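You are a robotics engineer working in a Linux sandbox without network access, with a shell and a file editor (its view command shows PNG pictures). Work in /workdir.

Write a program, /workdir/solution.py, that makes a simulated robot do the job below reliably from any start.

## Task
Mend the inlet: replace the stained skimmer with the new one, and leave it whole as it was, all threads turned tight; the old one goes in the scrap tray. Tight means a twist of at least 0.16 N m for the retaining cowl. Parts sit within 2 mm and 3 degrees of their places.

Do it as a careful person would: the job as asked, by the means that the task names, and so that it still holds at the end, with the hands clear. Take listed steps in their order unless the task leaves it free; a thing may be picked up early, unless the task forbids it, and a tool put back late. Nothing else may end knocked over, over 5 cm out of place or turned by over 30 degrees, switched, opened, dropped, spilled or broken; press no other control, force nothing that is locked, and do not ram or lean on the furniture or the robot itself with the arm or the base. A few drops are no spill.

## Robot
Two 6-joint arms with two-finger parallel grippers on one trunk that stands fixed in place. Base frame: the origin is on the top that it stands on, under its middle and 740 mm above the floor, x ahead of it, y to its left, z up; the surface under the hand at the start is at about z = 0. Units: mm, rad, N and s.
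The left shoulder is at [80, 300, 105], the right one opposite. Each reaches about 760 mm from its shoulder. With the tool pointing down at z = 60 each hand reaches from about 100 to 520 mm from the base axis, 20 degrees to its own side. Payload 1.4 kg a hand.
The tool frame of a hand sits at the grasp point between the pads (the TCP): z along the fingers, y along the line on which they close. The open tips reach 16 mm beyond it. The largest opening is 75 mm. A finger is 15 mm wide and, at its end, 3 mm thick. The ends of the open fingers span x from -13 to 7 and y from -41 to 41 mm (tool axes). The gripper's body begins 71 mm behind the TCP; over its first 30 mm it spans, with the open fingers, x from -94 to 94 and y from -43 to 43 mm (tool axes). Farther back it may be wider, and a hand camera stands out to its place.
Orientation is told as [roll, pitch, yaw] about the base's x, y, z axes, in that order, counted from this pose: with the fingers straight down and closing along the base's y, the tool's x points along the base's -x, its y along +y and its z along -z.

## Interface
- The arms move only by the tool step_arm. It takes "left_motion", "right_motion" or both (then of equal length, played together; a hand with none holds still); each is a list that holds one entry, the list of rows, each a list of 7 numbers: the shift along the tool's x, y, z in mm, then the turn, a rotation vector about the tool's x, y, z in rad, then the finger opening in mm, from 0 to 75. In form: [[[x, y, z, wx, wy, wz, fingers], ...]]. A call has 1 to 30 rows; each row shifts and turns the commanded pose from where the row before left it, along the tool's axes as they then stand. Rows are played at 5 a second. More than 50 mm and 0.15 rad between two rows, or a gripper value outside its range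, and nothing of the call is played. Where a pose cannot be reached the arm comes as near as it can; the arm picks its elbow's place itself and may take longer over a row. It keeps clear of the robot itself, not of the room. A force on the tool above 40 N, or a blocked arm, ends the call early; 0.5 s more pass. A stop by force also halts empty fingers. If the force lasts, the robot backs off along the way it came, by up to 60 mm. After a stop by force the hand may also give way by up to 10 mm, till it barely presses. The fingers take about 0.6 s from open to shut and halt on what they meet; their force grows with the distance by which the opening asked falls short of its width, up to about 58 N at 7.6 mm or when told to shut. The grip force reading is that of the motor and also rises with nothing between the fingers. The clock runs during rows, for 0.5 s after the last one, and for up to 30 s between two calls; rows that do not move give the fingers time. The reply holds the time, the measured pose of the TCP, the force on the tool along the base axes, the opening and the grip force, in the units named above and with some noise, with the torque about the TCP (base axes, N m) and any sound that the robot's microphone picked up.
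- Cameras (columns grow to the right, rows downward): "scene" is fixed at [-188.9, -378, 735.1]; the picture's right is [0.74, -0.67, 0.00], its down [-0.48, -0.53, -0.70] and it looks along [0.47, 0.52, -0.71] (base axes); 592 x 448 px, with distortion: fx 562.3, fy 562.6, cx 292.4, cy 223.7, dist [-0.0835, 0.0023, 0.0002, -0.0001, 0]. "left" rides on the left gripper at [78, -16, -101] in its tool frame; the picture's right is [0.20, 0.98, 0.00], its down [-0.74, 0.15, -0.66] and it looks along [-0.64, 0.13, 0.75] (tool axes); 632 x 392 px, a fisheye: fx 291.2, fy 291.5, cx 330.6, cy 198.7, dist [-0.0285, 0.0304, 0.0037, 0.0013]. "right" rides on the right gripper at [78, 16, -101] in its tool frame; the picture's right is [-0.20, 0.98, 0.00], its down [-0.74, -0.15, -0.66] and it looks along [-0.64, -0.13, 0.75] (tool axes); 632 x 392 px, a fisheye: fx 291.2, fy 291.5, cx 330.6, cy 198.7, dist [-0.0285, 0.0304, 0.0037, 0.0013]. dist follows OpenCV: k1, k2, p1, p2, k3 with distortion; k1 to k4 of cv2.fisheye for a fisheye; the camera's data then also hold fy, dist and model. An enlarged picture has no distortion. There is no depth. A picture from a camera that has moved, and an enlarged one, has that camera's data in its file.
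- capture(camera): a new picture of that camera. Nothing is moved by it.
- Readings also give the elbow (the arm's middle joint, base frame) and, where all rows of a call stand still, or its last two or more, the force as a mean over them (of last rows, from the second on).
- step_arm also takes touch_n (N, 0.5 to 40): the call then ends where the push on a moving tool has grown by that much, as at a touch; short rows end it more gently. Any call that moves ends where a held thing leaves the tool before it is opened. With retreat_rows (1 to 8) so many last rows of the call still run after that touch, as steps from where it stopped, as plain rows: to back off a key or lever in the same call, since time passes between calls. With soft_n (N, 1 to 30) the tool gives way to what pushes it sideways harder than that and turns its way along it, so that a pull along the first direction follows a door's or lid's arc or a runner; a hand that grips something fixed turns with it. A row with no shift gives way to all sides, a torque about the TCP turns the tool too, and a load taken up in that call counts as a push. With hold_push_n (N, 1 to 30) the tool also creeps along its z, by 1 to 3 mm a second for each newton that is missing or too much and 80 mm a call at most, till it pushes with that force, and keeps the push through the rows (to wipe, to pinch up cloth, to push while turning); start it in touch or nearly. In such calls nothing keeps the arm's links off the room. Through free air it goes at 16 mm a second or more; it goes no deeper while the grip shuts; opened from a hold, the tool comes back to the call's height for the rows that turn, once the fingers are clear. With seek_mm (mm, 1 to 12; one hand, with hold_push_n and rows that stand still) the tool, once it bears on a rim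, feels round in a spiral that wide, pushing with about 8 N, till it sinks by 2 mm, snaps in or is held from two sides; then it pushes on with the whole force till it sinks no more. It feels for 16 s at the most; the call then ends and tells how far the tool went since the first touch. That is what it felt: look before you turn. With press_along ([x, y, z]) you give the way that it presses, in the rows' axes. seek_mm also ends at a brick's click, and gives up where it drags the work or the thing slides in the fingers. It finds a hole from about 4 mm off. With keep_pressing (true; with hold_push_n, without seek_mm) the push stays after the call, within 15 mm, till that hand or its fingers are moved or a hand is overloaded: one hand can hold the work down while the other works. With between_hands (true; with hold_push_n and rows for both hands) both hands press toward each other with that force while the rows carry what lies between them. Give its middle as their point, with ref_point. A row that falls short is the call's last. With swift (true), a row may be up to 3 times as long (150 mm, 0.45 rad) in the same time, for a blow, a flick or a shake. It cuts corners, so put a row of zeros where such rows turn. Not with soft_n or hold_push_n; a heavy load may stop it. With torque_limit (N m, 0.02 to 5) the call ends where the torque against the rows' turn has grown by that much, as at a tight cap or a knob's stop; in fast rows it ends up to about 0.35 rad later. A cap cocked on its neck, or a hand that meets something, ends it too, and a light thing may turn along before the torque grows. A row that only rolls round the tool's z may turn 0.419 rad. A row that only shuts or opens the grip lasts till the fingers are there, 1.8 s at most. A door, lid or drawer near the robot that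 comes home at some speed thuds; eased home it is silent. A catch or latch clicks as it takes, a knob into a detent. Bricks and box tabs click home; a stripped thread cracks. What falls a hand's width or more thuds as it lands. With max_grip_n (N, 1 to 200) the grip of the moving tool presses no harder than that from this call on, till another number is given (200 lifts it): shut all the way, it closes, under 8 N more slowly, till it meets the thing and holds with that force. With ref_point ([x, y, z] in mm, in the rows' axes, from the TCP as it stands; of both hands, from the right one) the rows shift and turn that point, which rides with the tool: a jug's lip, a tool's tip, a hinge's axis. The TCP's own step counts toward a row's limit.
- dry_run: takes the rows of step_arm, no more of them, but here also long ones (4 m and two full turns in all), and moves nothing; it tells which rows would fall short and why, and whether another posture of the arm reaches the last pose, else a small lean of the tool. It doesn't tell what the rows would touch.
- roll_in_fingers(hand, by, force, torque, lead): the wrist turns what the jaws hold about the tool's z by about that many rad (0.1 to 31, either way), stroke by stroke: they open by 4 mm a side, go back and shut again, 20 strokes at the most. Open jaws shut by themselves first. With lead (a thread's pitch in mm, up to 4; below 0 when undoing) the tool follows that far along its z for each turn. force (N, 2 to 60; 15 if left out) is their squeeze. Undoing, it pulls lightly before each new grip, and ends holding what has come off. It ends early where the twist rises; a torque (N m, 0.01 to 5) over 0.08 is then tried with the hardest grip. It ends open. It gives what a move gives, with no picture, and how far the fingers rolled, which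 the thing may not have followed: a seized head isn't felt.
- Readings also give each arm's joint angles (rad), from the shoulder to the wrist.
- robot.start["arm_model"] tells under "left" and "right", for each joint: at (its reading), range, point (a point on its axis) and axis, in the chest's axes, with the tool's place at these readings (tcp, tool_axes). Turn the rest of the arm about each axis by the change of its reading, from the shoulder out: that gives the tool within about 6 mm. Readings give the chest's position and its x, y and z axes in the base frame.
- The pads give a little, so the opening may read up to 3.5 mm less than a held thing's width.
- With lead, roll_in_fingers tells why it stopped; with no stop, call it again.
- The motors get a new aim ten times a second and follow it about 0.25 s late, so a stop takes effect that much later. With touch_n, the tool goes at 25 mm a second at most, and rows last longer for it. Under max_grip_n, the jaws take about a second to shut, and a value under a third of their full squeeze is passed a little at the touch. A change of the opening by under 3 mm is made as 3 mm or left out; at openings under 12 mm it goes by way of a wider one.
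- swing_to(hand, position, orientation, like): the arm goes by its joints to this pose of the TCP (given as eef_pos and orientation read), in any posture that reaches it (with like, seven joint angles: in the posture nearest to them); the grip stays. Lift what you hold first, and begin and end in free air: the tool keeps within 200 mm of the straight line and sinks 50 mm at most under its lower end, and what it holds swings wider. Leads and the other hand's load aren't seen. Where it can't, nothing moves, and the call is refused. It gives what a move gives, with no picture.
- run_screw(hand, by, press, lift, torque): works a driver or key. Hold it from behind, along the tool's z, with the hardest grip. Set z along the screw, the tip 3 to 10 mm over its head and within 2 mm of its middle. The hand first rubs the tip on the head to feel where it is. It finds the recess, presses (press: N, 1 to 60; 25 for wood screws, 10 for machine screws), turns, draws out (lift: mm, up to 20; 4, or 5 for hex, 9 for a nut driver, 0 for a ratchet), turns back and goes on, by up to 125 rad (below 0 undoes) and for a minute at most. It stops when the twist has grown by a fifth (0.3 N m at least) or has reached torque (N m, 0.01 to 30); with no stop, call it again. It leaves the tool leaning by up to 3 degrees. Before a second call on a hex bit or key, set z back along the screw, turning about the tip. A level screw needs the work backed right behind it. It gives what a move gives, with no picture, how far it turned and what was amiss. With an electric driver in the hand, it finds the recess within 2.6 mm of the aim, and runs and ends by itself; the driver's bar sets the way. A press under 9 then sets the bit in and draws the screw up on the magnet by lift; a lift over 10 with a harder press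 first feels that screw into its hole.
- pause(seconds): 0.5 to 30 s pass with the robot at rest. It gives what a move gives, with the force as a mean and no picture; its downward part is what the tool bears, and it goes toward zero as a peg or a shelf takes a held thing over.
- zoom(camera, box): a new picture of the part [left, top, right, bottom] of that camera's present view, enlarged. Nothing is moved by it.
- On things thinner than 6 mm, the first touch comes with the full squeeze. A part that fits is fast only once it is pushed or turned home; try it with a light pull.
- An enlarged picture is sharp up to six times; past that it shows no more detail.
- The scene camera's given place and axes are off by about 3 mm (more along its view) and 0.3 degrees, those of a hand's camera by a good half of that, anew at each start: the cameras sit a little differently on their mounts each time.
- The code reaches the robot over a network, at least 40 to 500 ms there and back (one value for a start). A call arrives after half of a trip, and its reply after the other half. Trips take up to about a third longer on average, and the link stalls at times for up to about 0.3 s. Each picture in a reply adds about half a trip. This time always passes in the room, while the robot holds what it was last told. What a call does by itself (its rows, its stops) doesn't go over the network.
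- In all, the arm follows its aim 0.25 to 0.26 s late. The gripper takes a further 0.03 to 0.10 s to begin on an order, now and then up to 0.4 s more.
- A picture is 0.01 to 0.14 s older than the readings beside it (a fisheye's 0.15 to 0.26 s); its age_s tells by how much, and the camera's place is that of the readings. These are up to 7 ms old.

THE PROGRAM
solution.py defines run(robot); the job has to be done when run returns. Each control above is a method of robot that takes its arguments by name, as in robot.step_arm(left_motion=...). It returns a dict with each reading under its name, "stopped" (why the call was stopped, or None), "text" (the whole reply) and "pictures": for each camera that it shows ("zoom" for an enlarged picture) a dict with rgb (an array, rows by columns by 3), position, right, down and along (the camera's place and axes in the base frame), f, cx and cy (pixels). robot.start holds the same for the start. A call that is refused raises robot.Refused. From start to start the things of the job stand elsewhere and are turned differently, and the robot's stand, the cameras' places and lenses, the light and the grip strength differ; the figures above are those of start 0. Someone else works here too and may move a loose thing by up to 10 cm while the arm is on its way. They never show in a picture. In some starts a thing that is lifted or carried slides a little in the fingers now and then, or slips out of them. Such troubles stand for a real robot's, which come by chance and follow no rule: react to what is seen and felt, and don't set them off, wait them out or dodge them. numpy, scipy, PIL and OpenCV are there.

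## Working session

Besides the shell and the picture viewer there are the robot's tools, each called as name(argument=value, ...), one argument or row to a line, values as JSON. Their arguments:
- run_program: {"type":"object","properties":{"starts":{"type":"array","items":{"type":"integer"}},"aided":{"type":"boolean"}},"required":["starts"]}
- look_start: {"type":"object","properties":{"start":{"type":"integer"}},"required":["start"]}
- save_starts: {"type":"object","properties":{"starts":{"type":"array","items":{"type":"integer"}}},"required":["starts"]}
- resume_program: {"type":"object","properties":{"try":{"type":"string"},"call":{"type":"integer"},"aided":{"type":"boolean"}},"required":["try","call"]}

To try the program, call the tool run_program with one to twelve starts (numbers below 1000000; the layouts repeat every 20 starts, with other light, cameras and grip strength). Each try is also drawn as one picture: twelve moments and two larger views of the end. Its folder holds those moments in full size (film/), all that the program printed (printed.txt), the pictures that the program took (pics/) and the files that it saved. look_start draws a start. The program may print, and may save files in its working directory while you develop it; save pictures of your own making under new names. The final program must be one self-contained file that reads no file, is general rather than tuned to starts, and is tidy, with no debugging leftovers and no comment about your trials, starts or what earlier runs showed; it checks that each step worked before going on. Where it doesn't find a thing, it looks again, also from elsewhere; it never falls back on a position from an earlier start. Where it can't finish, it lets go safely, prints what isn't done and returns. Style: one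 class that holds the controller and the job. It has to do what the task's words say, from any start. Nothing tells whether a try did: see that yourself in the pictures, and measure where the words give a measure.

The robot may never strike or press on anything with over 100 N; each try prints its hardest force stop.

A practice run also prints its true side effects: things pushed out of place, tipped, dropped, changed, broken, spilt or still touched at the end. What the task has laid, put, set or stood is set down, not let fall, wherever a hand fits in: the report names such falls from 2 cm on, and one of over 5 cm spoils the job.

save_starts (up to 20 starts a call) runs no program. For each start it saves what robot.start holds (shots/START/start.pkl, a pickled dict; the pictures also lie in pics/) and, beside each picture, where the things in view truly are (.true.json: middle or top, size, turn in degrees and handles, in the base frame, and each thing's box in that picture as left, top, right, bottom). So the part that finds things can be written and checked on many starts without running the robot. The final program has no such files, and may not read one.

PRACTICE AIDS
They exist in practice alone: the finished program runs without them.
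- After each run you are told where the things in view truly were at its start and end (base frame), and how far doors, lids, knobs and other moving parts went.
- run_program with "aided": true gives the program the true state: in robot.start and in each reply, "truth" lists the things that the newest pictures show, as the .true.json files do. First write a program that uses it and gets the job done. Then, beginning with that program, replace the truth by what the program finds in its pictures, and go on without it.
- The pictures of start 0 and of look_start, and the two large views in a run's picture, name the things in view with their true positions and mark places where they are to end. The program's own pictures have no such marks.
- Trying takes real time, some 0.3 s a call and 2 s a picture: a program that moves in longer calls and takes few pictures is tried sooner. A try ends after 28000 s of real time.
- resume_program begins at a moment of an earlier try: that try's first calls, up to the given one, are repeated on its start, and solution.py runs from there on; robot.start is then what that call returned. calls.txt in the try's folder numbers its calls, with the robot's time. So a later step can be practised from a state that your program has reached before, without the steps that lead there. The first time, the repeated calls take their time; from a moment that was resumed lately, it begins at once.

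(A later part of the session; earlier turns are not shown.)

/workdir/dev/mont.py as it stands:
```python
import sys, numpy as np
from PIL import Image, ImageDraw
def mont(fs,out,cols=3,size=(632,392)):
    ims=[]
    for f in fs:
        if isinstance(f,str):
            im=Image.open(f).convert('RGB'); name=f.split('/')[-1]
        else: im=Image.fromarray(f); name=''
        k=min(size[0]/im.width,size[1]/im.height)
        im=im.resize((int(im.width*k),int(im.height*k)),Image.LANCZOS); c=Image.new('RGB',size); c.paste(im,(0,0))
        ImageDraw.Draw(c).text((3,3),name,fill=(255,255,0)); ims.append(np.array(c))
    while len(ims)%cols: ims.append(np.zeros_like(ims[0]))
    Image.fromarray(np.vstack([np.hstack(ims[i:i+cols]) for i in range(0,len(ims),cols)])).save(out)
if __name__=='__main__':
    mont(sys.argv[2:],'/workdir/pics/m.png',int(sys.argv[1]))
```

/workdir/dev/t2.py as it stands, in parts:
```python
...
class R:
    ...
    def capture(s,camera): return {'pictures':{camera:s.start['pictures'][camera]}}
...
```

run_program(
  starts=[112,113,114,115,116,117,118,119,120,121,122,123],
)

```text
start 112: the program ran to its end; ended at 722 s after 375 calls; force stops 0; side effects: none; picture: runs/051_start112/film.png
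truly, at the start (base frame, mm): new skimmer middle [283.0, 171.0, 15.0], turned 65.0 degrees; gas cone middle [290.0, 40.0, 95.0], turned -90.0 degrees; retaining cowl middle [290.0, 40.0, 64.0], turned -90.0 degrees; scrap tray top [230.0, -141.0, 4.0], turned -125.0 degrees; spares tray middle [261.0, 195.0, 8.0], turned -118.0 degrees; yellow duster middle [408.0, 446.0, 17.0], its own corners [[301.0, 516.0, 1.0], [304.0, 414.0, 1.0], [497.0, 437.0, 1.0], [448.0, 555.0, 1.0]], 33% lying open; scrap tray middle [230.0, -141.0, 8.0], turned -125.0 degrees; inlet block middle [290.0, 40.0, 24.0], turned -90.0 degrees; ion inlet leaflet middle [488.0, 53.0, 133.0], turned -86.0 degrees
truly, at the end (base frame, mm): new skimmer middle [290.0, 40.0, 55.0], turned 63.0 degrees; gas cone middle [289.0, 40.0, 95.0], turned -110.0 degrees; retaining cowl middle [290.0, 40.0, 64.0], turned 10.0 degrees; stained skimmer middle [228.0, -138.0, 15.0], turned -90.0 degrees; scrap tray top [229.0, -136.0, 4.0], turned -125.0 degrees; spares tray middle [260.0, 195.0, 8.0], turned -118.0 degrees; scrap tray middle [229.0, -136.0, 8.0], turned -125.0 degrees; yellow duster middle [408.0, 446.0, 17.0], its own corners [[301.0, 516.0, 1.0], [304.0, 414.0, 1.0], [497.0, 437.0, 1.0], [448.0, 555.0, 1.0]], 33% lying open; inlet block middle [290.0, 40.0, 24.0], turned -90.0 degrees; ion inlet leaflet middle [488.0, 53.0, 133.0], turned -86.0 degrees
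The inlet is mended.

start 113: the program ran to its end; ended at 655 s after 359 calls; force stops 0; side effects: none; picture: runs/051_start113/film.png
truly, at the start (base frame, mm): new skimmer middle [220.0, 289.0, 15.0], turned 95.0 degrees; gas cone middle [240.0, 40.0, 95.0], turned -90.0 degrees; retaining cowl middle [240.0, 40.0, 64.0], turned -90.0 degrees; scrap tray top [246.0, -101.0, 4.0], turned -98.0 degrees; ion inlet leaflet middle [482.0, 60.0, 133.0], turned -89.0 degrees; spares tray middle [208.0, 255.0, 8.0], turned -98.0 degrees; inlet block middle [240.0, 40.0, 24.0], turned -90.0 degrees; yellow duster middle [358.0, 446.0, 17.0], its own corners [[251.0, 516.0, 1.0], [254.0, 414.0, 1.0], [447.0, 437.0, 1.0], [398.0, 555.0, 1.0]], 33% lying open; scrap tray middle [246.0, -101.0, 8.0], turned -98.0 degrees
truly, at the end (base frame, mm): new skimmer middle [240.0, 40.0, 55.0], turned 99.0 degrees; gas cone middle [240.0, 40.0, 95.0], turned -114.0 degrees; retaining cowl middle [240.0, 40.0, 64.0], turned 68.0 degrees; stained skimmer middle [246.0, -102.0, 15.0], turned -92.0 degrees; scrap tray top [246.0, -101.0, 4.0], turned -98.0 degrees; spares tray middle [208.0, 255.0, 8.0], turned -98.0 degrees; scrap tray middle [246.0, -101.0, 8.0], turned -98.0 degrees; yellow duster middle [358.0, 446.0, 17.0], its own corners [[251.0, 516.0, 1.0], [254.0, 414.0, 1.0], [447.0, 437.0, 1.0], [398.0, 555.0, 1.0]], 33% lying open; inlet block middle [240.0, 40.0, 24.0], turned -90.0 degrees; ion inlet leaflet middle [482.0, 60.0, 133.0], turned -89.0 degrees
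The inlet is mended.

start 114: the program ran to its end; ended at 651 s after 357 calls; force stops 0; side effects: none; picture: runs/051_start114/film.png
truly, at the start (base frame, mm): new skimmer middle [258.0, 157.0, 15.0], turned -95.0 degrees; gas cone middle [290.0, -10.0, 95.0], turned -90.0 degrees; retaining cowl middle [290.0, -10.0, 64.0], turned -90.0 degrees; scrap tray top [280.0, -193.0, 4.0], turned -98.0 degrees; yellow duster middle [408.0, 396.0, 17.0], its own corners [[301.0, 466.0, 1.0], [304.0, 364.0, 1.0], [497.0, 387.0, 1.0], [448.0, 505.0, 1.0]], 33% lying open; scrap tray middle [280.0, -193.0, 8.0], turned -98.0 degrees; spares tray middle [258.0, 157.0, 8.0], turned -95.0 degrees; inlet block middle [290.0, -10.0, 24.0], turned -90.0 degrees; ion inlet leaflet middle [515.0, -55.0, 133.0], turned -103.0 degrees
truly, at the end (base frame, mm): new skimmer middle [290.0, -10.0, 55.0], turned -94.0 degrees; gas cone middle [290.0, -10.0, 95.0], turned -94.0 degrees; retaining cowl middle [290.0, -10.0, 64.0], turned 10.0 degrees; stained skimmer middle [279.0, -194.0, 15.0], turned -96.0 degrees; scrap tray top [280.0, -193.0, 4.0], turned -98.0 degrees; scrap tray middle [280.0, -193.0, 8.0], turned -98.0 degrees; spares tray middle [258.0, 155.0, 8.0], turned -94.0 degrees; yellow duster middle [408.0, 396.0, 17.0], its own corners [[301.0, 466.0, 1.0], [304.0, 364.0, 1.0], [497.0, 387.0, 1.0], [448.0, 505.0, 1.0]], 33% lying open; inlet block middle [290.0, -10.0, 24.0], turned -90.0 degrees; ion inlet leaflet middle [515.0, -55.0, 133.0], turned -103.0 degrees
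The inlet is mended.

start 115: the program ran to its end; ended at 704 s after 372 calls; force stops 0; side effects: none; picture: runs/051_start115/film.png
truly, at the start (base frame, mm): new skimmer middle [239.0, 143.0, 15.0], turned -105.0 degrees; gas cone middle [290.0, -10.0, 95.0], turned -90.0 degrees; retaining cowl middle [290.0, -10.0, 64.0], turned -90.0 degrees; scrap tray top [284.0, -156.0, 4.0], turned -99.0 degrees; yellow duster middle [408.0, 396.0, 17.0], its own corners [[301.0, 466.0, 1.0], [304.0, 364.0, 1.0], [497.0, 387.0, 1.0], [448.0, 505.0, 1.0]], 33% lying open; scrap tray middle [284.0, -156.0, 8.0], turned -99.0 degrees; spares tray middle [246.0, 169.0, 8.0], turned -94.0 degrees; ion inlet leaflet middle [489.0, 21.0, 133.0], turned -85.0 degrees; inlet block middle [290.0, -10.0, 24.0], turned -90.0 degrees
truly, at the end (base frame, mm): new skimmer middle [290.0, -10.0, 55.0], turned -114.0 degrees; gas cone middle [290.0, -10.0, 95.0], turned -93.0 degrees; retaining cowl middle [290.0, -10.0, 64.0], turned 7.0 degrees; stained skimmer middle [284.0, -157.0, 15.0], turned -84.0 degrees; scrap tray top [284.0, -156.0, 4.0], turned -99.0 degrees; spares tray middle [246.0, 169.0, 8.0], turned -94.0 degrees; scrap tray middle [284.0, -156.0, 8.0], turned -99.0 degrees; yellow duster middle [408.0, 396.0, 17.0], its own corners [[301.0, 466.0, 1.0], [304.0, 364.0, 1.0], [497.0, 387.0, 1.0], [448.0, 505.0, 1.0]], 33% lying open; inlet block middle [290.0, -10.0, 24.0], turned -90.0 degrees; ion inlet leaflet middle [489.0, 21.0, 133.0], turned -85.0 degrees
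The inlet is mended.

start 116: the program ran to its end; ended at 666 s after 368 calls; force stops 0; side effects: none; picture: runs/051_start116/film.png
truly, at the start (base frame, mm): new skimmer middle [260.0, 216.0, 15.0], turned 175.0 degrees; gas cone middle [290.0, -10.0, 95.0], turned -90.0 degrees; retaining cowl middle [290.0, -10.0, 64.0], turned -90.0 degrees; scrap tray top [310.0, -151.0, 4.0], turned -99.0 degrees; yellow duster middle [408.0, 396.0, 17.0], its own corners [[301.0, 466.0, 1.0], [304.0, 364.0, 1.0], [497.0, 387.0, 1.0], [448.0, 505.0, 1.0]], 33% lying open; scrap tray middle [310.0, -151.0, 8.0], turned -99.0 degrees; spares tray middle [266.0, 179.0, 8.0], turned -57.0 degrees; ion inlet leaflet middle [546.0, 67.0, 133.0], turned -82.0 degrees; inlet block middle [290.0, -10.0, 24.0], turned -90.0 degrees
truly, at the end (base frame, mm): new skimmer middle [290.0, -10.0, 55.0], turned 179.0 degrees; gas cone middle [290.0, -9.0, 95.0], turned -92.0 degrees; retaining cowl middle [290.0, -10.0, 64.0], turned 100.0 degrees; stained skimmer middle [309.0, -152.0, 15.0], turned -88.0 degrees; scrap tray top [310.0, -151.0, 4.0], turned -99.0 degrees; spares tray middle [263.0, 176.0, 8.0], turned -57.0 degrees; scrap tray middle [310.0, -151.0, 8.0], turned -99.0 degrees; yellow duster middle [408.0, 396.0, 17.0], its own corners [[301.0, 466.0, 1.0], [304.0, 364.0, 1.0], [497.0, 387.0, 1.0], [448.0, 505.0, 1.0]], 33% lying open; inlet block middle [290.0, -10.0, 24.0], turned -90.0 degrees; ion inlet leaflet middle [546.0, 67.0, 133.0], turned -82.0 degrees
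The inlet is mended.

start 117: the program ran to its end; ended at 663 s after 360 calls; force stops 0; side effects: none; picture: runs/051_start117/film.png
truly, at the start (base frame, mm): new skimmer middle [301.0, 250.0, 15.0], turned 26.0 degrees; gas cone middle [290.0, 90.0, 95.0], turned -90.0 degrees; retaining cowl middle [290.0, 90.0, 64.0], turned -90.0 degrees; scrap tray top [251.0, -82.0, 4.0], turned -74.0 degrees; spares tray middle [293.0, 272.0, 8.0], turned -89.0 degrees; yellow duster middle [408.0, 496.0, 17.0], its own corners [[301.0, 566.0, 1.0], [304.0, 464.0, 1.0], [497.0, 487.0, 1.0], [448.0, 605.0, 1.0]], 33% lying open; inlet block middle [290.0, 90.0, 24.0], turned -90.0 degrees; scrap tray middle [251.0, -82.0, 8.0], turned -74.0 degrees; ion inlet leaflet middle [488.0, -7.0, 133.0], turned -87.0 degrees
truly, at the end (base frame, mm): new skimmer middle [290.0, 90.0, 55.0], turned -6.0 degrees; gas cone middle [289.0, 90.0, 95.0], turned -121.0 degrees; retaining cowl middle [290.0, 90.0, 64.0], turned 89.0 degrees; stained skimmer middle [251.0, -82.0, 15.0], turned -60.0 degrees; scrap tray top [251.0, -82.0, 4.0], turned -74.0 degrees; spares tray middle [294.0, 272.0, 8.0], turned -89.0 degrees; inlet block middle [290.0, 90.0, 24.0], turned -90.0 degrees; scrap tray middle [251.0, -82.0, 8.0], turned -74.0 degrees; yellow duster middle [408.0, 496.0, 17.0], its own corners [[301.0, 566.0, 1.0], [304.0, 464.0, 1.0], [497.0, 487.0, 1.0], [448.0, 605.0, 1.0]], 33% lying open; ion inlet leaflet middle [488.0, -7.0, 133.0], turned -87.0 degrees
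The inlet is mended.

start 118: the program ran to its end; ended at 706 s after 386 calls; force stops 0; side effects: none; picture: runs/051_start118/film.png
truly, at the start (base frame, mm): new skimmer middle [343.0, 176.0, 15.0], turned 178.0 degrees; gas cone middle [290.0, -10.0, 95.0], turned -90.0 degrees; retaining cowl middle [290.0, -10.0, 64.0], turned -90.0 degrees; scrap tray top [244.0, -170.0, 4.0], turned -117.0 degrees; yellow duster middle [408.0, 396.0, 17.0], its own corners [[301.0, 466.0, 1.0], [304.0, 364.0, 1.0], [497.0, 387.0, 1.0], [448.0, 505.0, 1.0]], 33% lying open; spares tray middle [328.0, 196.0, 8.0], turned -113.0 degrees; ion inlet leaflet middle [487.0, -128.0, 133.0], turned -87.0 degrees; scrap tray middle [244.0, -170.0, 8.0], turned -117.0 degrees; inlet block middle [290.0, -10.0, 24.0], turned -90.0 degrees
truly, at the end (base frame, mm): new skimmer middle [290.0, -10.0, 55.0], turned 175.0 degrees; gas cone middle [289.0, -10.0, 95.0], turned -116.0 degrees; retaining cowl middle [290.0, -10.0, 64.0], turned 31.0 degrees; stained skimmer middle [244.0, -170.0, 15.0], turned -87.0 degrees; scrap tray top [244.0, -170.0, 4.0], turned -117.0 degrees; spares tray middle [328.0, 196.0, 8.0], turned -113.0 degrees; scrap tray middle [244.0, -170.0, 8.0], turned -117.0 degrees; yellow duster middle [408.0, 396.0, 17.0], its own corners [[301.0, 466.0, 1.0], [304.0, 364.0, 1.0], [497.0, 387.0, 1.0], [448.0, 505.0, 1.0]], 33% lying open; ion inlet leaflet middle [487.0, -128.0, 133.0], turned -87.0 degrees; inlet block middle [290.0, -10.0, 24.0], turned -90.0 degrees
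The inlet is mended.

start 119: the program ran to its end; ended at 708 s after 371 calls; force stops 0; side effects: none; picture: runs/051_start119/film.png
truly, at the start (base frame, mm): new skimmer middle [255.0, 152.0, 15.0], turned -25.0 degrees; gas cone middle [290.0, -10.0, 95.0], turned -90.0 degrees; retaining cowl middle [290.0, -10.0, 64.0], turned -90.0 degrees; scrap tray top [237.0, -157.0, 4.0], turned -115.0 degrees; yellow duster middle [408.0, 396.0, 17.0], its own corners [[301.0, 466.0, 1.0], [304.0, 364.0, 1.0], [497.0, 387.0, 1.0], [448.0, 505.0, 1.0]], 33% lying open; scrap tray middle [237.0, -157.0, 8.0], turned -115.0 degrees; spares tray middle [274.0, 133.0, 8.0], turned -99.0 degrees; ion inlet leaflet middle [500.0, -107.0, 133.0], turned -99.0 degrees; inlet block middle [290.0, -10.0, 24.0], turned -90.0 degrees
truly, at the end (base frame, mm): new skimmer middle [290.0, -10.0, 55.0], turned -27.0 degrees; white spacer ring middle [290.0, -9.0, 60.0], turned -82.0 degrees; sampling cone middle [289.0, -9.0, 73.0], turned -82.0 degrees; beige insulator ring middle [289.0, -9.0, 78.0], turned -82.0 degrees; gas cone middle [290.0, -9.0, 95.0], turned -82.0 degrees; retaining cowl middle [290.0, -10.0, 64.0], turned -8.0 degrees; stained skimmer middle [237.0, -157.0, 15.0], turned -91.0 degrees; scrap tray top [237.0, -157.0, 4.0], turned -115.0 degrees; scrap tray middle [237.0, -157.0, 8.0], turned -115.0 degrees; yellow duster middle [408.0, 396.0, 17.0], its own corners [[301.0, 466.0, 1.0], [304.0, 364.0, 1.0], [497.0, 387.0, 1.0], [448.0, 505.0, 1.0]], 33% lying open; spares tray middle [274.0, 133.0, 8.0], turned -99.0 degrees; ion inlet leaflet middle [500.0, -107.0, 133.0], turned -99.0 degrees; inlet block middle [290.0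, -10.0, 24.0], turned -90.0 degrees
Trying again: the retaining cowl is no longer where it was.
The inlet is mended.

start 120: the program ran to its end; ended at 681 s after 366 calls; force stops 0; side effects: none; picture: runs/051_start120/film.png
truly, at the start (base frame, mm): new skimmer middle [265.0, 184.0, 15.0], turned -12.0 degrees; gas cone middle [290.0, -10.0, 95.0], turned -90.0 degrees; retaining cowl middle [290.0, -10.0, 64.0], turned -90.0 degrees; scrap tray top [274.0, -166.0, 4.0], turned -98.0 degrees; yellow duster middle [408.0, 396.0, 17.0], its own corners [[301.0, 466.0, 1.0], [304.0, 364.0, 1.0], [497.0, 387.0, 1.0], [448.0, 505.0, 1.0]], 33% lying open; scrap tray middle [274.0, -166.0, 8.0], turned -98.0 degrees; spares tray middle [260.0, 166.0, 8.0], turned -81.0 degrees; ion inlet leaflet middle [533.0, -14.0, 133.0], turned -107.0 degrees; inlet block middle [290.0, -10.0, 24.0], turned -90.0 degrees
truly, at the end (base frame, mm): new skimmer middle [290.0, -10.0, 55.0], turned -14.0 degrees; white spacer ring middle [290.0, -10.0, 60.0], turned -84.0 degrees; sampling cone middle [290.0, -10.0, 73.0], turned -84.0 degrees; beige insulator ring middle [290.0, -10.0, 78.0], turned -84.0 degrees; gas cone middle [289.0, -10.0, 95.0], turned -84.0 degrees; retaining cowl middle [290.0, -10.0, 64.0], turned -1.0 degrees; stained skimmer middle [274.0, -166.0, 15.0], turned -88.0 degrees; scrap tray top [274.0, -166.0, 4.0], turned -98.0 degrees; spares tray middle [260.0, 166.0, 8.0], turned -81.0 degrees; scrap tray middle [274.0, -166.0, 8.0], turned -98.0 degrees; yellow duster middle [408.0, 396.0, 17.0], its own corners [[301.0, 466.0, 1.0], [304.0, 364.0, 1.0], [497.0, 387.0, 1.0], [448.0, 505.0, 1.0]], 33% lying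 open; inlet block middle [290.0, -10.0, 24.0], turned -90.0 degrees; ion inlet leaflet middle [533.0, -14.0, 133.0], turned -107.0 degrees
Trying again: the retaining cowl is no longer where it was.
The inlet is mended.

start 121: the program ran to its end; ended at 693 s after 390 calls; force stops 0; side effects: none; picture: runs/051_start121/film.png
truly, at the start (base frame, mm): new skimmer middle [249.0, 165.0, 15.0], turned 153.0 degrees; gas cone middle [290.0, -10.0, 95.0], turned -90.0 degrees; retaining cowl middle [290.0, -10.0, 64.0], turned -90.0 degrees; scrap tray top [304.0, -200.0, 4.0], turned -113.0 degrees; yellow duster middle [408.0, 396.0, 17.0], its own corners [[301.0, 466.0, 1.0], [304.0, 364.0, 1.0], [497.0, 387.0, 1.0], [448.0, 505.0, 1.0]], 33% lying open; scrap tray middle [304.0, -200.0, 8.0], turned -113.0 degrees; spares tray middle [260.0, 198.0, 8.0], turned -77.0 degrees; ion inlet leaflet middle [542.0, -98.0, 133.0], turned -76.0 degrees; inlet block middle [290.0, -10.0, 24.0], turned -90.0 degrees
truly, at the end (base frame, mm): new skimmer middle [290.0, -10.0, 55.0], turned 127.0 degrees; gas cone middle [289.0, -10.0, 95.0], turned -113.0 degrees; retaining cowl middle [290.0, -10.0, 64.0], turned 35.0 degrees; stained skimmer middle [304.0, -201.0, 15.0], turned -89.0 degrees; scrap tray top [304.0, -200.0, 4.0], turned -113.0 degrees; spares tray middle [260.0, 198.0, 8.0], turned -77.0 degrees; scrap tray middle [304.0, -200.0, 8.0], turned -113.0 degrees; yellow duster middle [408.0, 396.0, 17.0], its own corners [[301.0, 466.0, 1.0], [304.0, 364.0, 1.0], [497.0, 387.0, 1.0], [448.0, 505.0, 1.0]], 33% lying open; inlet block middle [290.0, -10.0, 24.0], turned -90.0 degrees; ion inlet leaflet middle [542.0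, -98.0, 133.0], turned -76.0 degrees
The inlet is mended.

start 122: the program ran to its end; ended at 601 s after 358 calls; force stops 0; side effects: none; picture: runs/051_start122/film.png
truly, at the start (base frame, mm): new skimmer middle [275.0, 227.0, 15.0], turned -120.0 degrees; gas cone middle [290.0, -10.0, 95.0], turned -90.0 degrees; retaining cowl middle [290.0, -10.0, 64.0], turned -90.0 degrees; scrap tray top [260.0, -213.0, 4.0], turned -113.0 degrees; yellow duster middle [408.0, 396.0, 17.0], its own corners [[301.0, 466.0, 1.0], [304.0, 364.0, 1.0], [497.0, 387.0, 1.0], [448.0, 505.0, 1.0]], 33% lying open; scrap tray middle [260.0, -213.0, 8.0], turned -113.0 degrees; spares tray middle [274.0, 188.0, 8.0], turned -111.0 degrees; ion inlet leaflet middle [507.0, -18.0, 133.0], turned -79.0 degrees; inlet block middle [290.0, -10.0, 24.0], turned -90.0 degrees
truly, at the end (base frame, mm): new skimmer middle [290.0, -10.0, 55.0], turned -124.0 degrees; gas cone middle [290.0, -9.0, 95.0], turned -114.0 degrees; retaining cowl middle [290.0, -10.0, 64.0], turned 148.0 degrees; stained skimmer middle [260.0, -213.0, 15.0], turned -88.0 degrees; scrap tray top [260.0, -213.0, 4.0], turned -113.0 degrees; scrap tray middle [260.0, -213.0, 8.0], turned -113.0 degrees; spares tray middle [273.0, 188.0, 8.0], turned -111.0 degrees; yellow duster middle [408.0, 396.0, 17.0], its own corners [[301.0, 466.0, 1.0], [304.0, 364.0, 1.0], [497.0, 387.0, 1.0], [448.0, 505.0, 1.0]], 33% lying open; inlet block middle [290.0, -10.0, 24.0], turned -90.0 degrees; ion inlet leaflet middle [507.0, -18.0, 133.0], turned -79.0 degrees
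The inlet is mended.

start 123: the program ran to its end; ended at 617 s after 373 calls; force stops 0; side effects: none; picture: runs/051_start123/film.png
truly, at the start (base frame, mm): new skimmer middle [242.0, 199.0, 15.0], turned 100.0 degrees; gas cone middle [290.0, -10.0, 95.0], turned -90.0 degrees; retaining cowl middle [290.0, -10.0, 64.0], turned -90.0 degrees; scrap tray top [271.0, -170.0, 4.0], turned -67.0 degrees; yellow duster middle [408.0, 396.0, 17.0], its own corners [[301.0, 466.0, 1.0], [304.0, 364.0, 1.0], [497.0, 387.0, 1.0], [448.0, 505.0, 1.0]], 33% lying open; ion inlet leaflet middle [480.0, -74.0, 133.0], turned -89.0 degrees; scrap tray middle [271.0, -170.0, 8.0], turned -67.0 degrees; spares tray middle [245.0, 180.0, 8.0], turned -82.0 degrees; inlet block middle [290.0, -10.0, 24.0], turned -90.0 degrees
truly, at the end (base frame, mm): new skimmer middle [290.0, -10.0, 55.0], turned 98.0 degrees; gas cone middle [290.0, -9.0, 95.0], turned -83.0 degrees; retaining cowl middle [290.0, -10.0, 64.0], turned 89.0 degrees; stained skimmer middle [270.0, -170.0, 15.0], turned -87.0 degrees; scrap tray top [271.0, -170.0, 4.0], turned -67.0 degrees; spares tray middle [246.0, 180.0, 8.0], turned -82.0 degrees; scrap tray middle [271.0, -170.0, 8.0], turned -67.0 degrees; yellow duster middle [408.0, 396.0, 17.0], its own corners [[301.0, 466.0, 1.0], [304.0, 364.0, 1.0], [497.0, 387.0, 1.0], [448.0, 505.0, 1.0]], 33% lying open; inlet block middle [290.0, -10.0, 24.0], turned -90.0 degrees; ion inlet leaflet middle [480.0, -74.0, 133.0], turned -89.0 degrees
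The inlet is mended.
```

```bash
cd /workdir/runs; ls 051_start120/film 051_start120/pics | head -30; ls 051_start120/pics | wc -l; cat 051_start120/pics/$(ls 051_start120/pics | grep json | sed -n 100p) | head -c 900
```

```text
051_start120/film:
00_0s.png
01_19s.png
02_62s.png
03_85s.png
04_126s.png
05_167s.png
06_223s.png
07_275s.png
08_344s.png
09_425s.png
10_554s.png
11_681s.png

051_start120/pics:
000_left.json
000_left.png
000_right.json
000_right.png
000_scene.json
000_scene.png
001_scene.json
001_scene.png
007_zoom.json
007_zoom.png
009_zoom.json
009_zoom.png
012_zoom.json
012_zoom.png
014_zoom.json
316
{"position": [213.5, -33.6, 180.8], "right": [-0.2858, 0.9578, -0.0315], "down": [0.721, 0.2364, 0.6513], "along": [0.6313, 0.1635, -0.7581], "f": 979.7, "cx": 297.7, "cy": 293.5, "age_s": 0.201}
```

View /workdir/runs/051_start120/film.png

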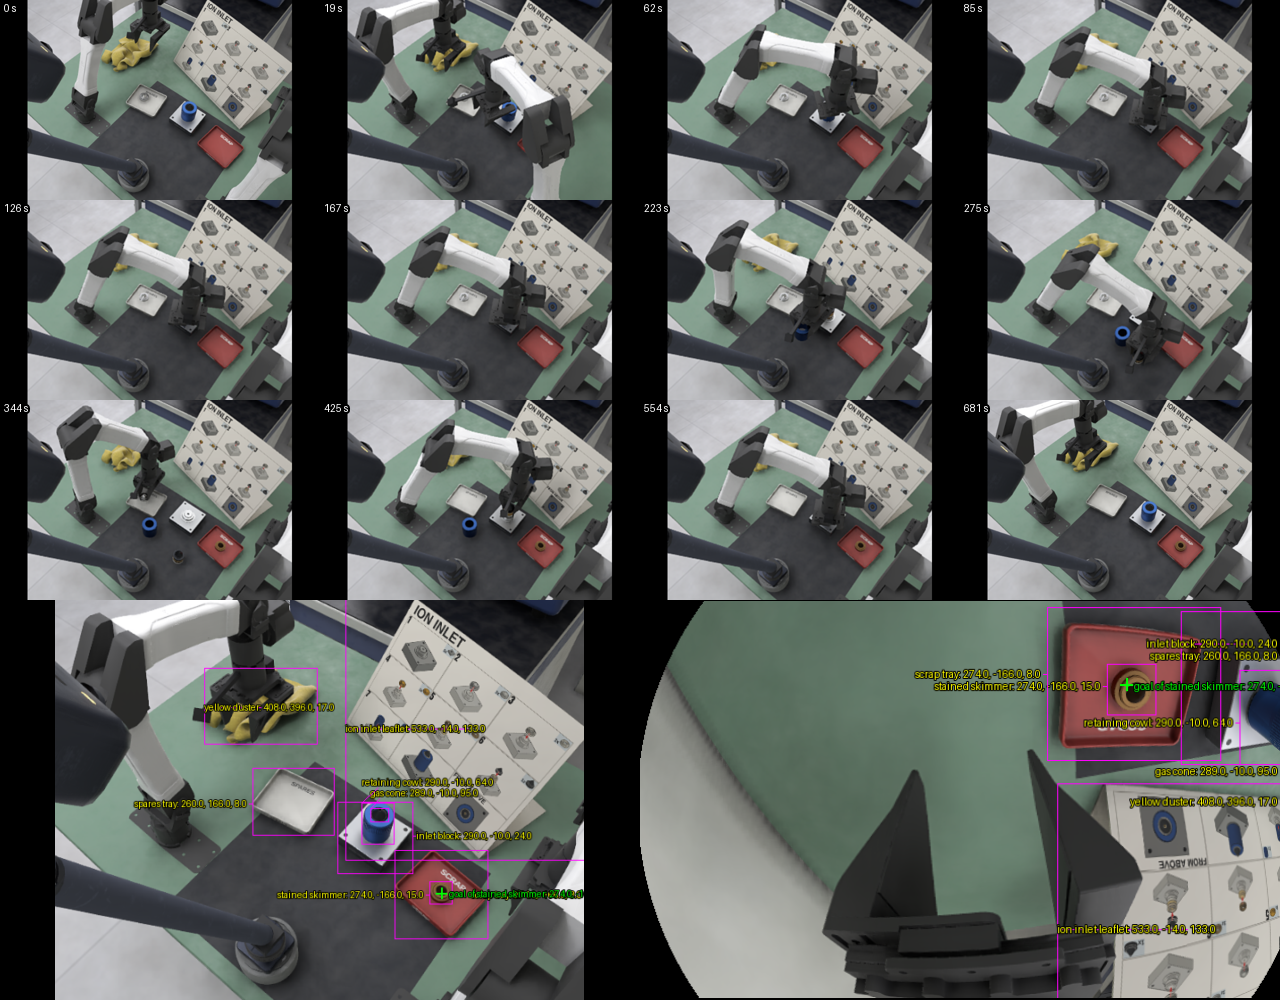

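```bash
cd /workdir/runs; awk '$2>265 && $2<345' 051_start120/calls.txt | tr '\n' ';'; cd ../dev; python3 -c "
import mont,glob
f=[]
for r in ('043_start111','051_start119','051_start120'):
    f+=sorted(glob.glob('../runs/%s/film/*'%r))[6:11]
print(f)
mont.mont(f,'/workdir/pics/m.png',5,(320,242))
"
```

```text
127 267.1 s step_arm;128 267.4 s zoom;129 269.5 s step_arm;130 271.7 s step_arm;131 273.7 s step_arm;132 275.5 s step_arm;133 275.7 s zoom;134 279.0 s step_arm;135 280.6 s step_arm;136 285.7 s step_arm;137 289.8 s step_arm;138 290.1 s zoom;139 292.3 s step_arm;140 292.6 s zoom;141 294.7 s step_arm;142 295.0 s zoom;143 297.8 s step_arm;144 299.5 s step_arm;145 300.9 s step_arm;146 301.1 s zoom;147 302.9 s step_arm;148 303.1 s zoom;149 308.2 s step_arm;150 308.5 s zoom;151 310.9 s step_arm;152 312.2 s step_arm;153 312.4 s zoom;154 314.6 s step_arm;155 317.3 s step_arm;156 319.3 s step_arm;157 321.0 s step_arm;158 321.3 s zoom;159 323.5 s step_arm;160 323.8 s zoom;161 326.1 s step_arm;162 329.0 s step_arm;163 331.4 s step_arm;164 331.6 s zoom;165 332.5 s zoom;166 335.0 s step_arm;167 336.7 s step_arm;168 337.0 s zoom;169 339.3 s step_arm;170 339.5 s zoom;171 341.4 s step_arm;172 341.6 s zoom;173 344.2 s step_arm;['../runs/043_start111/film/06_208s.png', '../runs/043_start111/film/07_260s.png', '../runs/043_start111/film/08_323s.png', '../runs/043_start111/film/09_448s.png', '../runs/043_start111/film/10_559s.png', '../runs/051_start119/film/06_219s.png', '../runs/051_start119/film/07_282s.png', '../runs/051_start119/film/08_351s.png', '../runs/051_start119/film/09_437s.png', '../runs/051_start119/film/10_572s.png', '../runs/051_start120/film/06_223s.png', '../runs/051_start120/film/07_275s.png', '../runs/051_start120/film/08_344s.png', '../runs/051_start120/film/09_425s.png',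 '../runs/051_start120/film/10_554s.png']
```

View /workdir/pics/m.png

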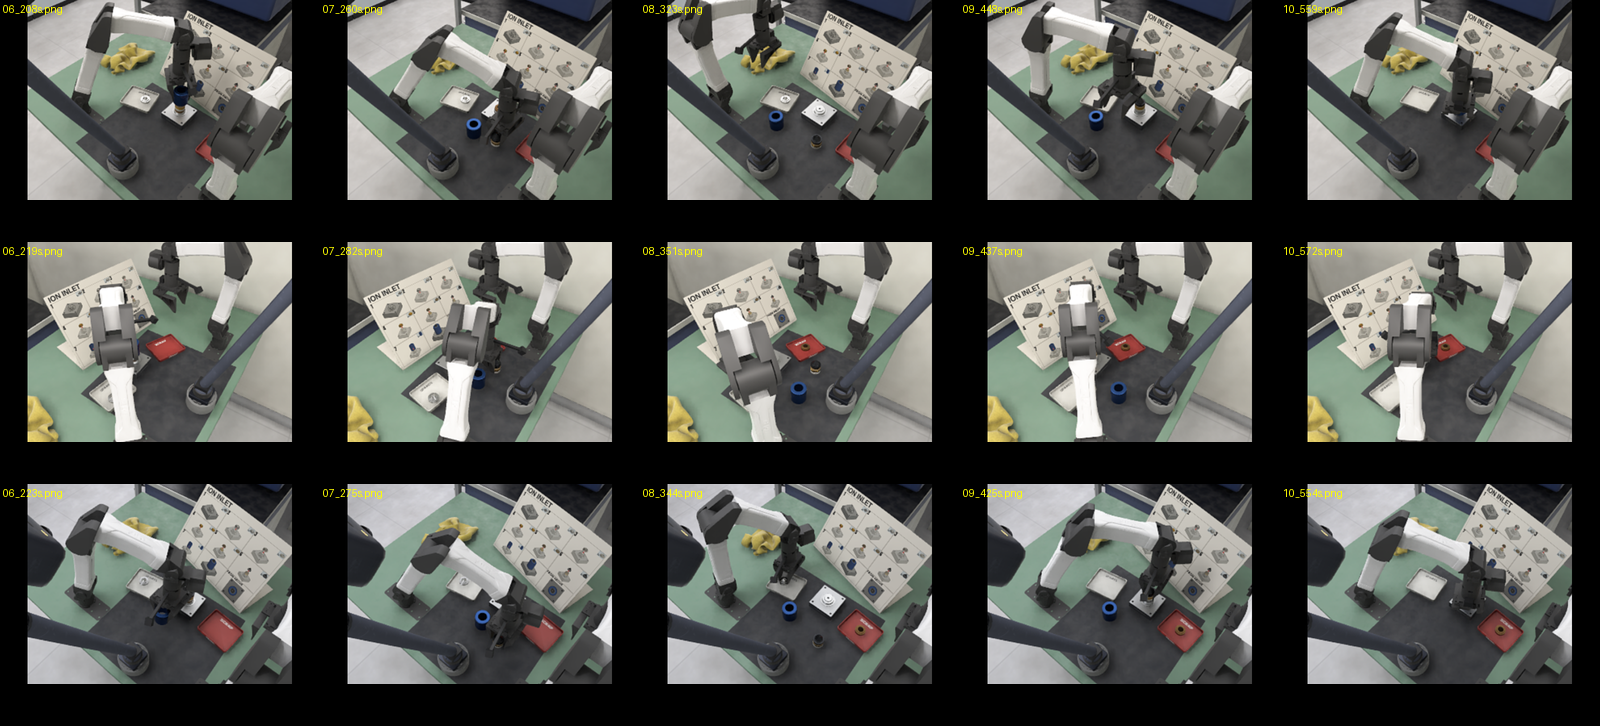

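```bash
cd /workdir; cat > solution.py <<'EOF'
def run(robot):
    s=robot.start
    print({k:s[k] for k in ('clock','left_eef_pos','left_orientation','left_force','left_width','left_elbow')}); print(s.get('text','')[:600])
    r=robot.capture(camera='scene')
    for t in r['truth']:
        if 'centre' in t and ('cowl' in t['name'] or 'gas' in t['name']): print(t['name'],t['centre'],t['tilt'])
    robot.capture(camera='right'); robot.capture(camera='left')
EOF
grep -n "retaining cowl" runs/036_start88/dev.txt | sed -n 1,3p | cut -c1-150;  awk '/> set_down spacer/{f=1} f{print} /> straddle right/{if(f)exit}' runs/036_start88/dev.txt | tail -16 | cut -c1-170; awk '/> straddle right/{f=1} f{print; n++} n>8{exit}' runs/036_start88/dev.txt | cut -c1-170; grep "fit retaining" runs/036_start88/dev.txt | awk '{print $1,$2,$5,$6,$7,$8,$9,$10}' | sed -n 14,30p
```

```text
56:#35 t62 > straddle left retaining cowl -2.65
145:#95 t184 > raise_off retaining cowl
157:#106 t197 > free_places retaining cowl
#132 t236 > set_down spacer ring + sampling cone + insulator ring + gas cone [178.83 -41.84   0.  ]
#133 t240   . 15 rows  l [178.7 -42.1  30.5] [ 0.1 -0.9 10. ] F [0.1, -0.9, -1.6] -0.01 w 37.2 52.0 q1.00
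#134 t240   fit stack of  ok 0.73/122 [178.6 -42.   13.4] d [-0.1  0.   0.1] tilt 0.4 yaw 10.0
#135 t242   . 4 rows touch_n=13.4 l [179.5 -41.4  22.5] [-0.3 -0.9  9.3] F [0.1, -0.6, -0.3] 0.04 w 37.2 52.2 q0.96
#136 t245   . 10 rows touch_n=5 l [178.9 -42.5  18.2] [-0.1 -0.4  9.2] F [-1.3, 0.2, -0.2] 0.01 w 37.2 51.8 q0.95
#137 t247   . 6 rows hold_pus=5 l [178.5 -42.6  17.7] [-0.3 -0.   9.2] F [2.0, -1.0, 5.5] -0.04 w 37.2 51.5 q0.95
#138 t248   . 4 rows max_grip=200 l [178.7 -42.2  16.9] [-0.2  0.   9.3] F [0.2, 0.7, 0.7] 0.0 w 54.1 0.1 q0.95
#139 t248   fit stack of  ok 0.73/140 [178.5 -42.6   0.7] d [-0.3 -0.8  0.7] tilt 0.8 yaw 9.4
#140 t251   . 7 rows touch_n=13.4 l [178.3 -42.9  62.7] [-0.3  0.   9.1] F [-0.4, -0.1, 0.5] -0.01 w 54.3 0.1 q1.11
#140 t251 > scrap_skimmer
#140 t251 > straddle right stained skimmer
#140 t251 > straddle right stained skimmer
#141 t253   . 4 rows  l [179.5 -42.1  90.5] [-0.4  0.   9.3] F [0.0, 0.1, 0.2] 0.04 w 54.3 0.0 q1.22
#142 t257   . 19 rows  l [259.9 299.  133.3] [ 0.4 -0.2  0.1] F [-0.8, 0.2, -0.4] -0.01 w 54.3 0.1 q1.33
#143 t261   . 16 rows  r [289.4 -11.5  93.3] [0.2 0.  1.2] F [-1.1, -0.2, -0.3] 0.01 w 54.0 0.0 q1.31
#144 t261   fit inlet blo ok 1.00/103 [290.5 -11.6  -1.2] d [ 0.4  1.1 -0.4] tilt 0.1 yaw -0.2
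#145 t263   . 4 rows touch_n=13.2 r [290.5 -12.6  74.9] [-0.2 -0.   0.8] F [0.8, 0.8, 0.3] 0.01 w 54.0 0.0 q1.25
#146 t264   . 2 rows touch_n=13.2 r [290.7 -11.8  73.9] [-0.2  0.   0.8] F [-0.7, -0.7, 1.0] 0.01 w 54.0 0.0 q1.24
#147 t264   fit inlet blo ok 0.99/94 [290.7 -11.7  -1.1] d [ 0.3 -0.1  0.1] tilt 0.1 yaw -0.2
#148 t266   . 3 rows touch_n=13.2 r [289.6 -12.3  60.5] [-0.2 -0.   0.9] F [0.5, 0.1, 0.8] 0.01 w 54.0 0.0 q1.19
#106 t197 ok 0.93/82 [291.4 -10.9 129.2] d
#109 t204 ok 0.97/85 [168.4 53.5 26.9] d
#114 t212 ok 0.94/97 [167.2 54.6 1.2] d
#258 t398 FAIL 0.04/4 [163.3 59. -5.5] d
#264 t404 ok 0.90/100 [131.1 101.5 0.8] d
#270 t419 ok 0.71/80 [130.4 100.6 1.2] d
#273 t424 ok 0.89/95 [130.5 100.6 1.2] d
#275 t425 ok 0.92/94 [130.9 100.8 1.3] d
#278 t429 ok 0.95/83 [131.7 100.4 6.6] d
#280 t431 ok 0.97/85 [131.6 100.6 20.1] d
#282 t436 ok 0.93/82 [242.6 24.3 126.4] d
#285 t439 ok 0.93/82 [294.1 -11. 127.6] d
#289 t443 ok 0.94/83 [291.8 -11.3 113. ]
#292 t446 ok 0.95/84 [290.6 -11.8 95.8] d
#295 t450 ok 0.95/84 [290.5 -13.1 73.3] d
#299 t454 ok 0.97/86 [290.5 -12.6 46.5] d
#304 t458 ok 0.97/85 [291.1 -11.8 44.6] d
```

resume_program(
  try="051_start120",
  call=135,
  aided=true,
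)

```text
start 120: the program ran to its end; ended at 282 s after 3 calls; force stops 0; side effects: none; picture: runs/052_start120/film.png
truly, at the start (base frame, mm): new skimmer middle [265.0, 184.0, 15.0], turned -12.0 degrees; gas cone middle [290.0, -10.0, 95.0], turned -90.0 degrees; retaining cowl middle [290.0, -10.0, 64.0], turned -90.0 degrees; scrap tray top [274.0, -166.0, 4.0], turned -98.0 degrees; yellow duster middle [408.0, 396.0, 17.0], its own corners [[301.0, 466.0, 1.0], [304.0, 364.0, 1.0], [497.0, 387.0, 1.0], [448.0, 505.0, 1.0]], 33% lying open; scrap tray middle [274.0, -166.0, 8.0], turned -98.0 degrees; spares tray middle [260.0, 166.0, 8.0], turned -81.0 degrees; ion inlet leaflet middle [533.0, -14.0, 133.0], turned -107.0 degrees; inlet block middle [290.0, -10.0, 24.0], turned -90.0 degrees
truly, at the end (base frame, mm): new skimmer middle [265.0, 184.0, 15.0], turned -12.0 degrees; white spacer ring middle [145.0, -75.0, 7.0], turned -88.0 degrees; sampling cone middle [145.0, -75.0, 20.0], turned -88.0 degrees; beige insulator ring middle [145.0, -75.0, 25.0], turned -88.0 degrees; gas cone middle [145.0, -75.0, 42.0], turned -88.0 degrees; retaining cowl middle [167.0, 13.0, 29.0], turned -33.0 degrees; stained skimmer middle [290.0, -10.0, 55.0], turned -90.0 degrees; scrap tray top [274.0, -166.0, 4.0], turned -98.0 degrees; inlet block middle [290.0, -10.0, 24.0], turned -90.0 degrees; scrap tray middle [274.0, -166.0, 8.0], turned -98.0 degrees; spares tray middle [260.0, 166.0, 8.0], turned -81.0 degrees; ion inlet leaflet middle [533.0, -14.0, 133.0], turned -107.0 degrees
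{'clock': 280.6, 'left_eef_pos': [139.0, -80.3, 94.1], 'left_orientation': [-0.025, 0.018, 0.023], 'left_force': [0.4, -0.8, -0.2], 'left_width': 54.2, 'left_elbow': [105.0, 164.9, 339.2]}
clock: 280.6
left_eef_pos: [139.0, -80.3, 94.1]
left_orientation: [-0.025, 0.018, 0.023]
left_force: [0.4, -0.8, -0.2]
left_torque: [-0.01, -0.02, 0.04]
left_width: 54.2
left_grip_force: 0.1
left_joint angles: [1.248, 0.48, 0.0, 1.351, 1.29, 1.546, 1.271]
left_elbow: [105.0, 164.9, 339.2]
right_eef_pos: [254.9, -302.9, 133.1]
right_orientation: [0.033, 0.033, -0.06]
right_force: [-0.7, -0.4, 0.3]
right_torque: [-0.03, -0.01, -0.03]
right_width: 75.0
right_grip_force: 0.1
right_joint angles: [-0.045, -0.096, 0.0, 1.892, 1.379, 1.538, 0.014]
right_elbow: [55.2, -300.0, 368.2]
left joints allow a
gas cone [145.0, -75.0, 42.0] 0
retaining cowl [167.0, 13.0, 29.0] 0
```

resume_program(
  try="051_start120",
  call=136,
  aided=true,
)

```text
start 120: the program ran to its end; ended at 287 s after 3 calls; force stops 0; side effects: none; picture: runs/053_start120/film.png
truly, at the start (base frame, mm): new skimmer middle [265.0, 184.0, 15.0], turned -12.0 degrees; gas cone middle [290.0, -10.0, 95.0], turned -90.0 degrees; retaining cowl middle [290.0, -10.0, 64.0], turned -90.0 degrees; scrap tray top [274.0, -166.0, 4.0], turned -98.0 degrees; yellow duster middle [408.0, 396.0, 17.0], its own corners [[301.0, 466.0, 1.0], [304.0, 364.0, 1.0], [497.0, 387.0, 1.0], [448.0, 505.0, 1.0]], 33% lying open; scrap tray middle [274.0, -166.0, 8.0], turned -98.0 degrees; spares tray middle [260.0, 166.0, 8.0], turned -81.0 degrees; ion inlet leaflet middle [533.0, -14.0, 133.0], turned -107.0 degrees; inlet block middle [290.0, -10.0, 24.0], turned -90.0 degrees
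truly, at the end (base frame, mm): new skimmer middle [265.0, 184.0, 15.0], turned -12.0 degrees; white spacer ring middle [145.0, -75.0, 7.0], turned -88.0 degrees; sampling cone middle [145.0, -75.0, 20.0], turned -88.0 degrees; beige insulator ring middle [145.0, -75.0, 25.0], turned -88.0 degrees; gas cone middle [145.0, -75.0, 42.0], turned -88.0 degrees; retaining cowl middle [165.0, 70.0, 29.0], turned -31.0 degrees; stained skimmer middle [290.0, -10.0, 55.0], turned -90.0 degrees; scrap tray top [274.0, -166.0, 4.0], turned -98.0 degrees; spares tray middle [260.0, 166.0, 8.0], turned -81.0 degrees; scrap tray middle [274.0, -166.0, 8.0], turned -98.0 degrees; yellow duster middle [408.0, 396.0, 17.0], its own corners [[301.0, 466.0, 1.0], [304.0, 364.0, 1.0], [497.0, 387.0, 1.0], [448.0, 505.0, 1.0]], 33% lying open; inlet block middle [290.0, -10.0, 24.0], turned -90.0 degrees; ion inlet leaflet middle [533.0, -14.0, 133.0], turned -107.0 degrees
{'clock': 285.7, 'left_eef_pos': [266.0, 295.4, 129.8], 'left_orientation': [-0.025, -0.014, -0.024], 'left_force': [0.6, -0.8, 0.0], 'left_width': 54.2, 'left_elbow': [54.0, 299.9, 368.2]}
clock: 285.7
left_eef_pos: [266.0, 295.4, 129.8]
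left_orientation: [-0.025, -0.014, -0.024]
left_force: [0.6, -0.8, 0.0]
left_torque: [0.0, -0.02, 0.05]
left_width: 54.2
left_grip_force: 0.1
left_joint angles: [0.007, -0.096, 0.0, 1.895, 1.328, 1.546, -0.017]
left_elbow: [54.0, 299.9, 368.2]
right_eef_pos: [254.9, -302.9, 133.1]
right_orientation: [0.033, 0.033, -0.06]
right_force: [-0.7, -0.4, 0.3]
right_torque: [-0.03, -0.01, -0.03]
right_width: 75.0
right_grip_force: 0.1
right_joint angles: [-0.045, -0.096, 0.0, 1.892, 1.379, 1.538, 0.014]
right_elbow: [55.2, -300.0, 368.2]
left joints allo
gas cone [145.0, -75.0, 42.0] 0
retaining cowl [165.0, 70.0, 29.0] 0
```

```bash
cd /workdir; cat > solution.py <<'EOF'
def run(robot):
    for k in range(9):
        r=robot.step_arm(left_motion=[[[-6.6,19.0,0,0,0,0,54.0]]])
        c=robot.capture(camera='scene')
        print(r['left_eef_pos'],r['left_force'],[(t['centre'],t['tilt']) for t in c['truth'] if 'centre' in t and 'cowl' in t['name']])
EOF
```

```text
(no output)
```

resume_program(
  try="051_start120",
  call=135,
  aided=true,
)

```text
start 120: the program ran to its end; ended at 293 s after 18 calls; force stops 0; side effects: none; picture: runs/054_start120/film.png
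truly, at the start (base frame, mm): new skimmer middle [265.0, 184.0, 15.0], turned -12.0 degrees; gas cone middle [290.0, -10.0, 95.0], turned -90.0 degrees; retaining cowl middle [290.0, -10.0, 64.0], turned -90.0 degrees; scrap tray top [274.0, -166.0, 4.0], turned -98.0 degrees; yellow duster middle [408.0, 396.0, 17.0], its own corners [[301.0, 466.0, 1.0], [304.0, 364.0, 1.0], [497.0, 387.0, 1.0], [448.0, 505.0, 1.0]], 33% lying open; scrap tray middle [274.0, -166.0, 8.0], turned -98.0 degrees; spares tray middle [260.0, 166.0, 8.0], turned -81.0 degrees; ion inlet leaflet middle [533.0, -14.0, 133.0], turned -107.0 degrees; inlet block middle [290.0, -10.0, 24.0], turned -90.0 degrees
truly, at the end (base frame, mm): new skimmer middle [265.0, 184.0, 15.0], turned -12.0 degrees; white spacer ring middle [145.0, -75.0, 7.0], turned -88.0 degrees; sampling cone middle [145.0, -75.0, 20.0], turned -88.0 degrees; beige insulator ring middle [145.0, -75.0, 25.0], turned -88.0 degrees; gas cone middle [145.0, -75.0, 42.0], turned -88.0 degrees; retaining cowl middle [165.0, 70.0, 29.0], turned -31.0 degrees; stained skimmer middle [290.0, -10.0, 55.0], turned -90.0 degrees; scrap tray top [274.0, -166.0, 4.0], turned -98.0 degrees; spares tray middle [260.0, 166.0, 8.0], turned -81.0 degrees; inlet block middle [290.0, -10.0, 24.0], turned -90.0 degrees; scrap tray middle [274.0, -166.0, 8.0], turned -98.0 degrees; ion inlet leaflet middle [533.0, -14.0, 133.0], turned -107.0 degrees; yellow duster middle [408.0, 396.0, 17.0], its own corners [[301.0, 466.0, 1.0], [304.0, 364.0, 1.0], [497.0, 387.0, 1.0], [448.0, 505.0, 1.0]], 33% lying open
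[145.3, -61.1, 94.4] [0.2, -2.1, -0.1] [([165.0, 68.0, 29.0], 0)]
[151.6, -41.9, 93.9] [0.1, -1.3, 0.5] [([165.0, 70.0, 29.0], 0)]
[157.6, -22.8, 92.9] [0.3, -1.6, -0.1] [([165.0, 70.0, 29.0], 0)]
[164.1, -3.3, 93.0] [0.9, -1.4, 0.5] [([165.0, 70.0, 29.0], 0)]
[170.1, 15.3, 91.8] [0.8, -1.2, 0.1] [([165.0, 70.0, 29.0], 0)]
[176.5, 35.0, 91.4] [1.4, -0.5, 0.5] [([165.0, 70.0, 29.0], 0)]
[182.5, 53.9, 91.1] [0.3, -1.1, 0.6] [([165.0, 70.0, 29.0], 0)]
[188.3, 73.6, 90.3] [1.0, -1.5, 1.3] [([165.0, 70.0, 29.0], 0)]
[194.7, 92.3, 89.8] [1.7, -1.2, 0.4] [([165.0, 70.0, 29.0], 0)]
```

```bash
cd /workdir; cat > solution.py <<'EOF'
def run(robot):
    s=robot.start
    print('at the last tightening step',s['left_torque'],s['left_width'],s['left_grip_force'])
    r=robot.pause(seconds=1); print('held',r['left_torque'])
    for k in range(12):
        r=robot.step_arm(left_motion=[[[0,0,0,0,0,-0.03,0],[0]*7]]); c=robot.capture(camera='left')
        print('undo',r['left_torque'][2],round(r['left_orientation'][2],3),[t['yaw'] for t in c['truth'] if 'centre' in t and 'cowl' in t['name']])
EOF
tail -7 runs/051_start120/calls.txt; tail -7 runs/051_start117/calls.txt
```

```text
360 668.5 s step_arm
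361 668.7 s zoom
362 670.3 s step_arm
363 670.5 s zoom
364 672.8 s step_arm
365 676.2 s step_arm
366 680.4 s step_arm
354 651.7 s zoom
355 653.2 s step_arm
356 653.5 s zoom
357 655.7 s step_arm
358 659.0 s step_arm
359 660.2 s step_arm
360 663.4 s step_arm
```

resume_program(
  try="051_start120",
  call=362,
  aided=true,
)

```text
start 120: the program ran to its end; ended at 690 s after 25 calls; force stops 0; side effects: wi cowl is still touched; picture: runs/055_start120/film.png
truly, at the start (base frame, mm): new skimmer middle [265.0, 184.0, 15.0], turned -12.0 degrees; gas cone middle [290.0, -10.0, 95.0], turned -90.0 degrees; retaining cowl middle [290.0, -10.0, 64.0], turned -90.0 degrees; scrap tray top [274.0, -166.0, 4.0], turned -98.0 degrees; yellow duster middle [408.0, 396.0, 17.0], its own corners [[301.0, 466.0, 1.0], [304.0, 364.0, 1.0], [497.0, 387.0, 1.0], [448.0, 505.0, 1.0]], 33% lying open; scrap tray middle [274.0, -166.0, 8.0], turned -98.0 degrees; spares tray middle [260.0, 166.0, 8.0], turned -81.0 degrees; ion inlet leaflet middle [533.0, -14.0, 133.0], turned -107.0 degrees; inlet block middle [290.0, -10.0, 24.0], turned -90.0 degrees
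truly, at the end (base frame, mm): gas cone middle [289.0, -10.0, 95.0], turned -84.0 degrees; retaining cowl middle [290.0, -10.0, 64.0], turned 13.0 degrees; stained skimmer middle [274.0, -166.0, 15.0], turned -88.0 degrees; scrap tray top [274.0, -166.0, 4.0], turned -98.0 degrees; inlet block middle [290.0, -10.0, 24.0], turned -90.0 degrees; scrap tray middle [274.0, -166.0, 8.0], turned -98.0 degrees; spares tray middle [260.0, 166.0, 8.0], turned -81.0 degrees; ion inlet leaflet middle [533.0, -14.0, 133.0], turned -107.0 degrees; yellow duster middle [408.0, 396.0, 17.0], its own corners [[301.0, 466.0, 1.0], [304.0, 364.0, 1.0], [497.0, 387.0, 1.0], [448.0, 505.0, 1.0]], 33% lying open
at the last tightening step [-0.31, 0.08, 0.7] 53.0 58.4
held [-0.12, 0.08, 0.6]
undo 0.32 -0.379 [-1.0]
undo 0.15 -0.376 [-1.0]
undo -0.17 -0.366 [-1.0]
undo -0.27 -0.356 [-1.0]
undo -0.27 -0.32 [1.0]
undo -0.32 -0.297 [3.0]
undo -0.3 -0.269 [4.0]
undo -0.26 -0.234 [6.0]
undo -0.28 -0.204 [8.0]
undo -0.24 -0.176 [9.0]
undo -0.27 -0.145 [11.0]
undo -0.19 -0.112 [13.0]
```

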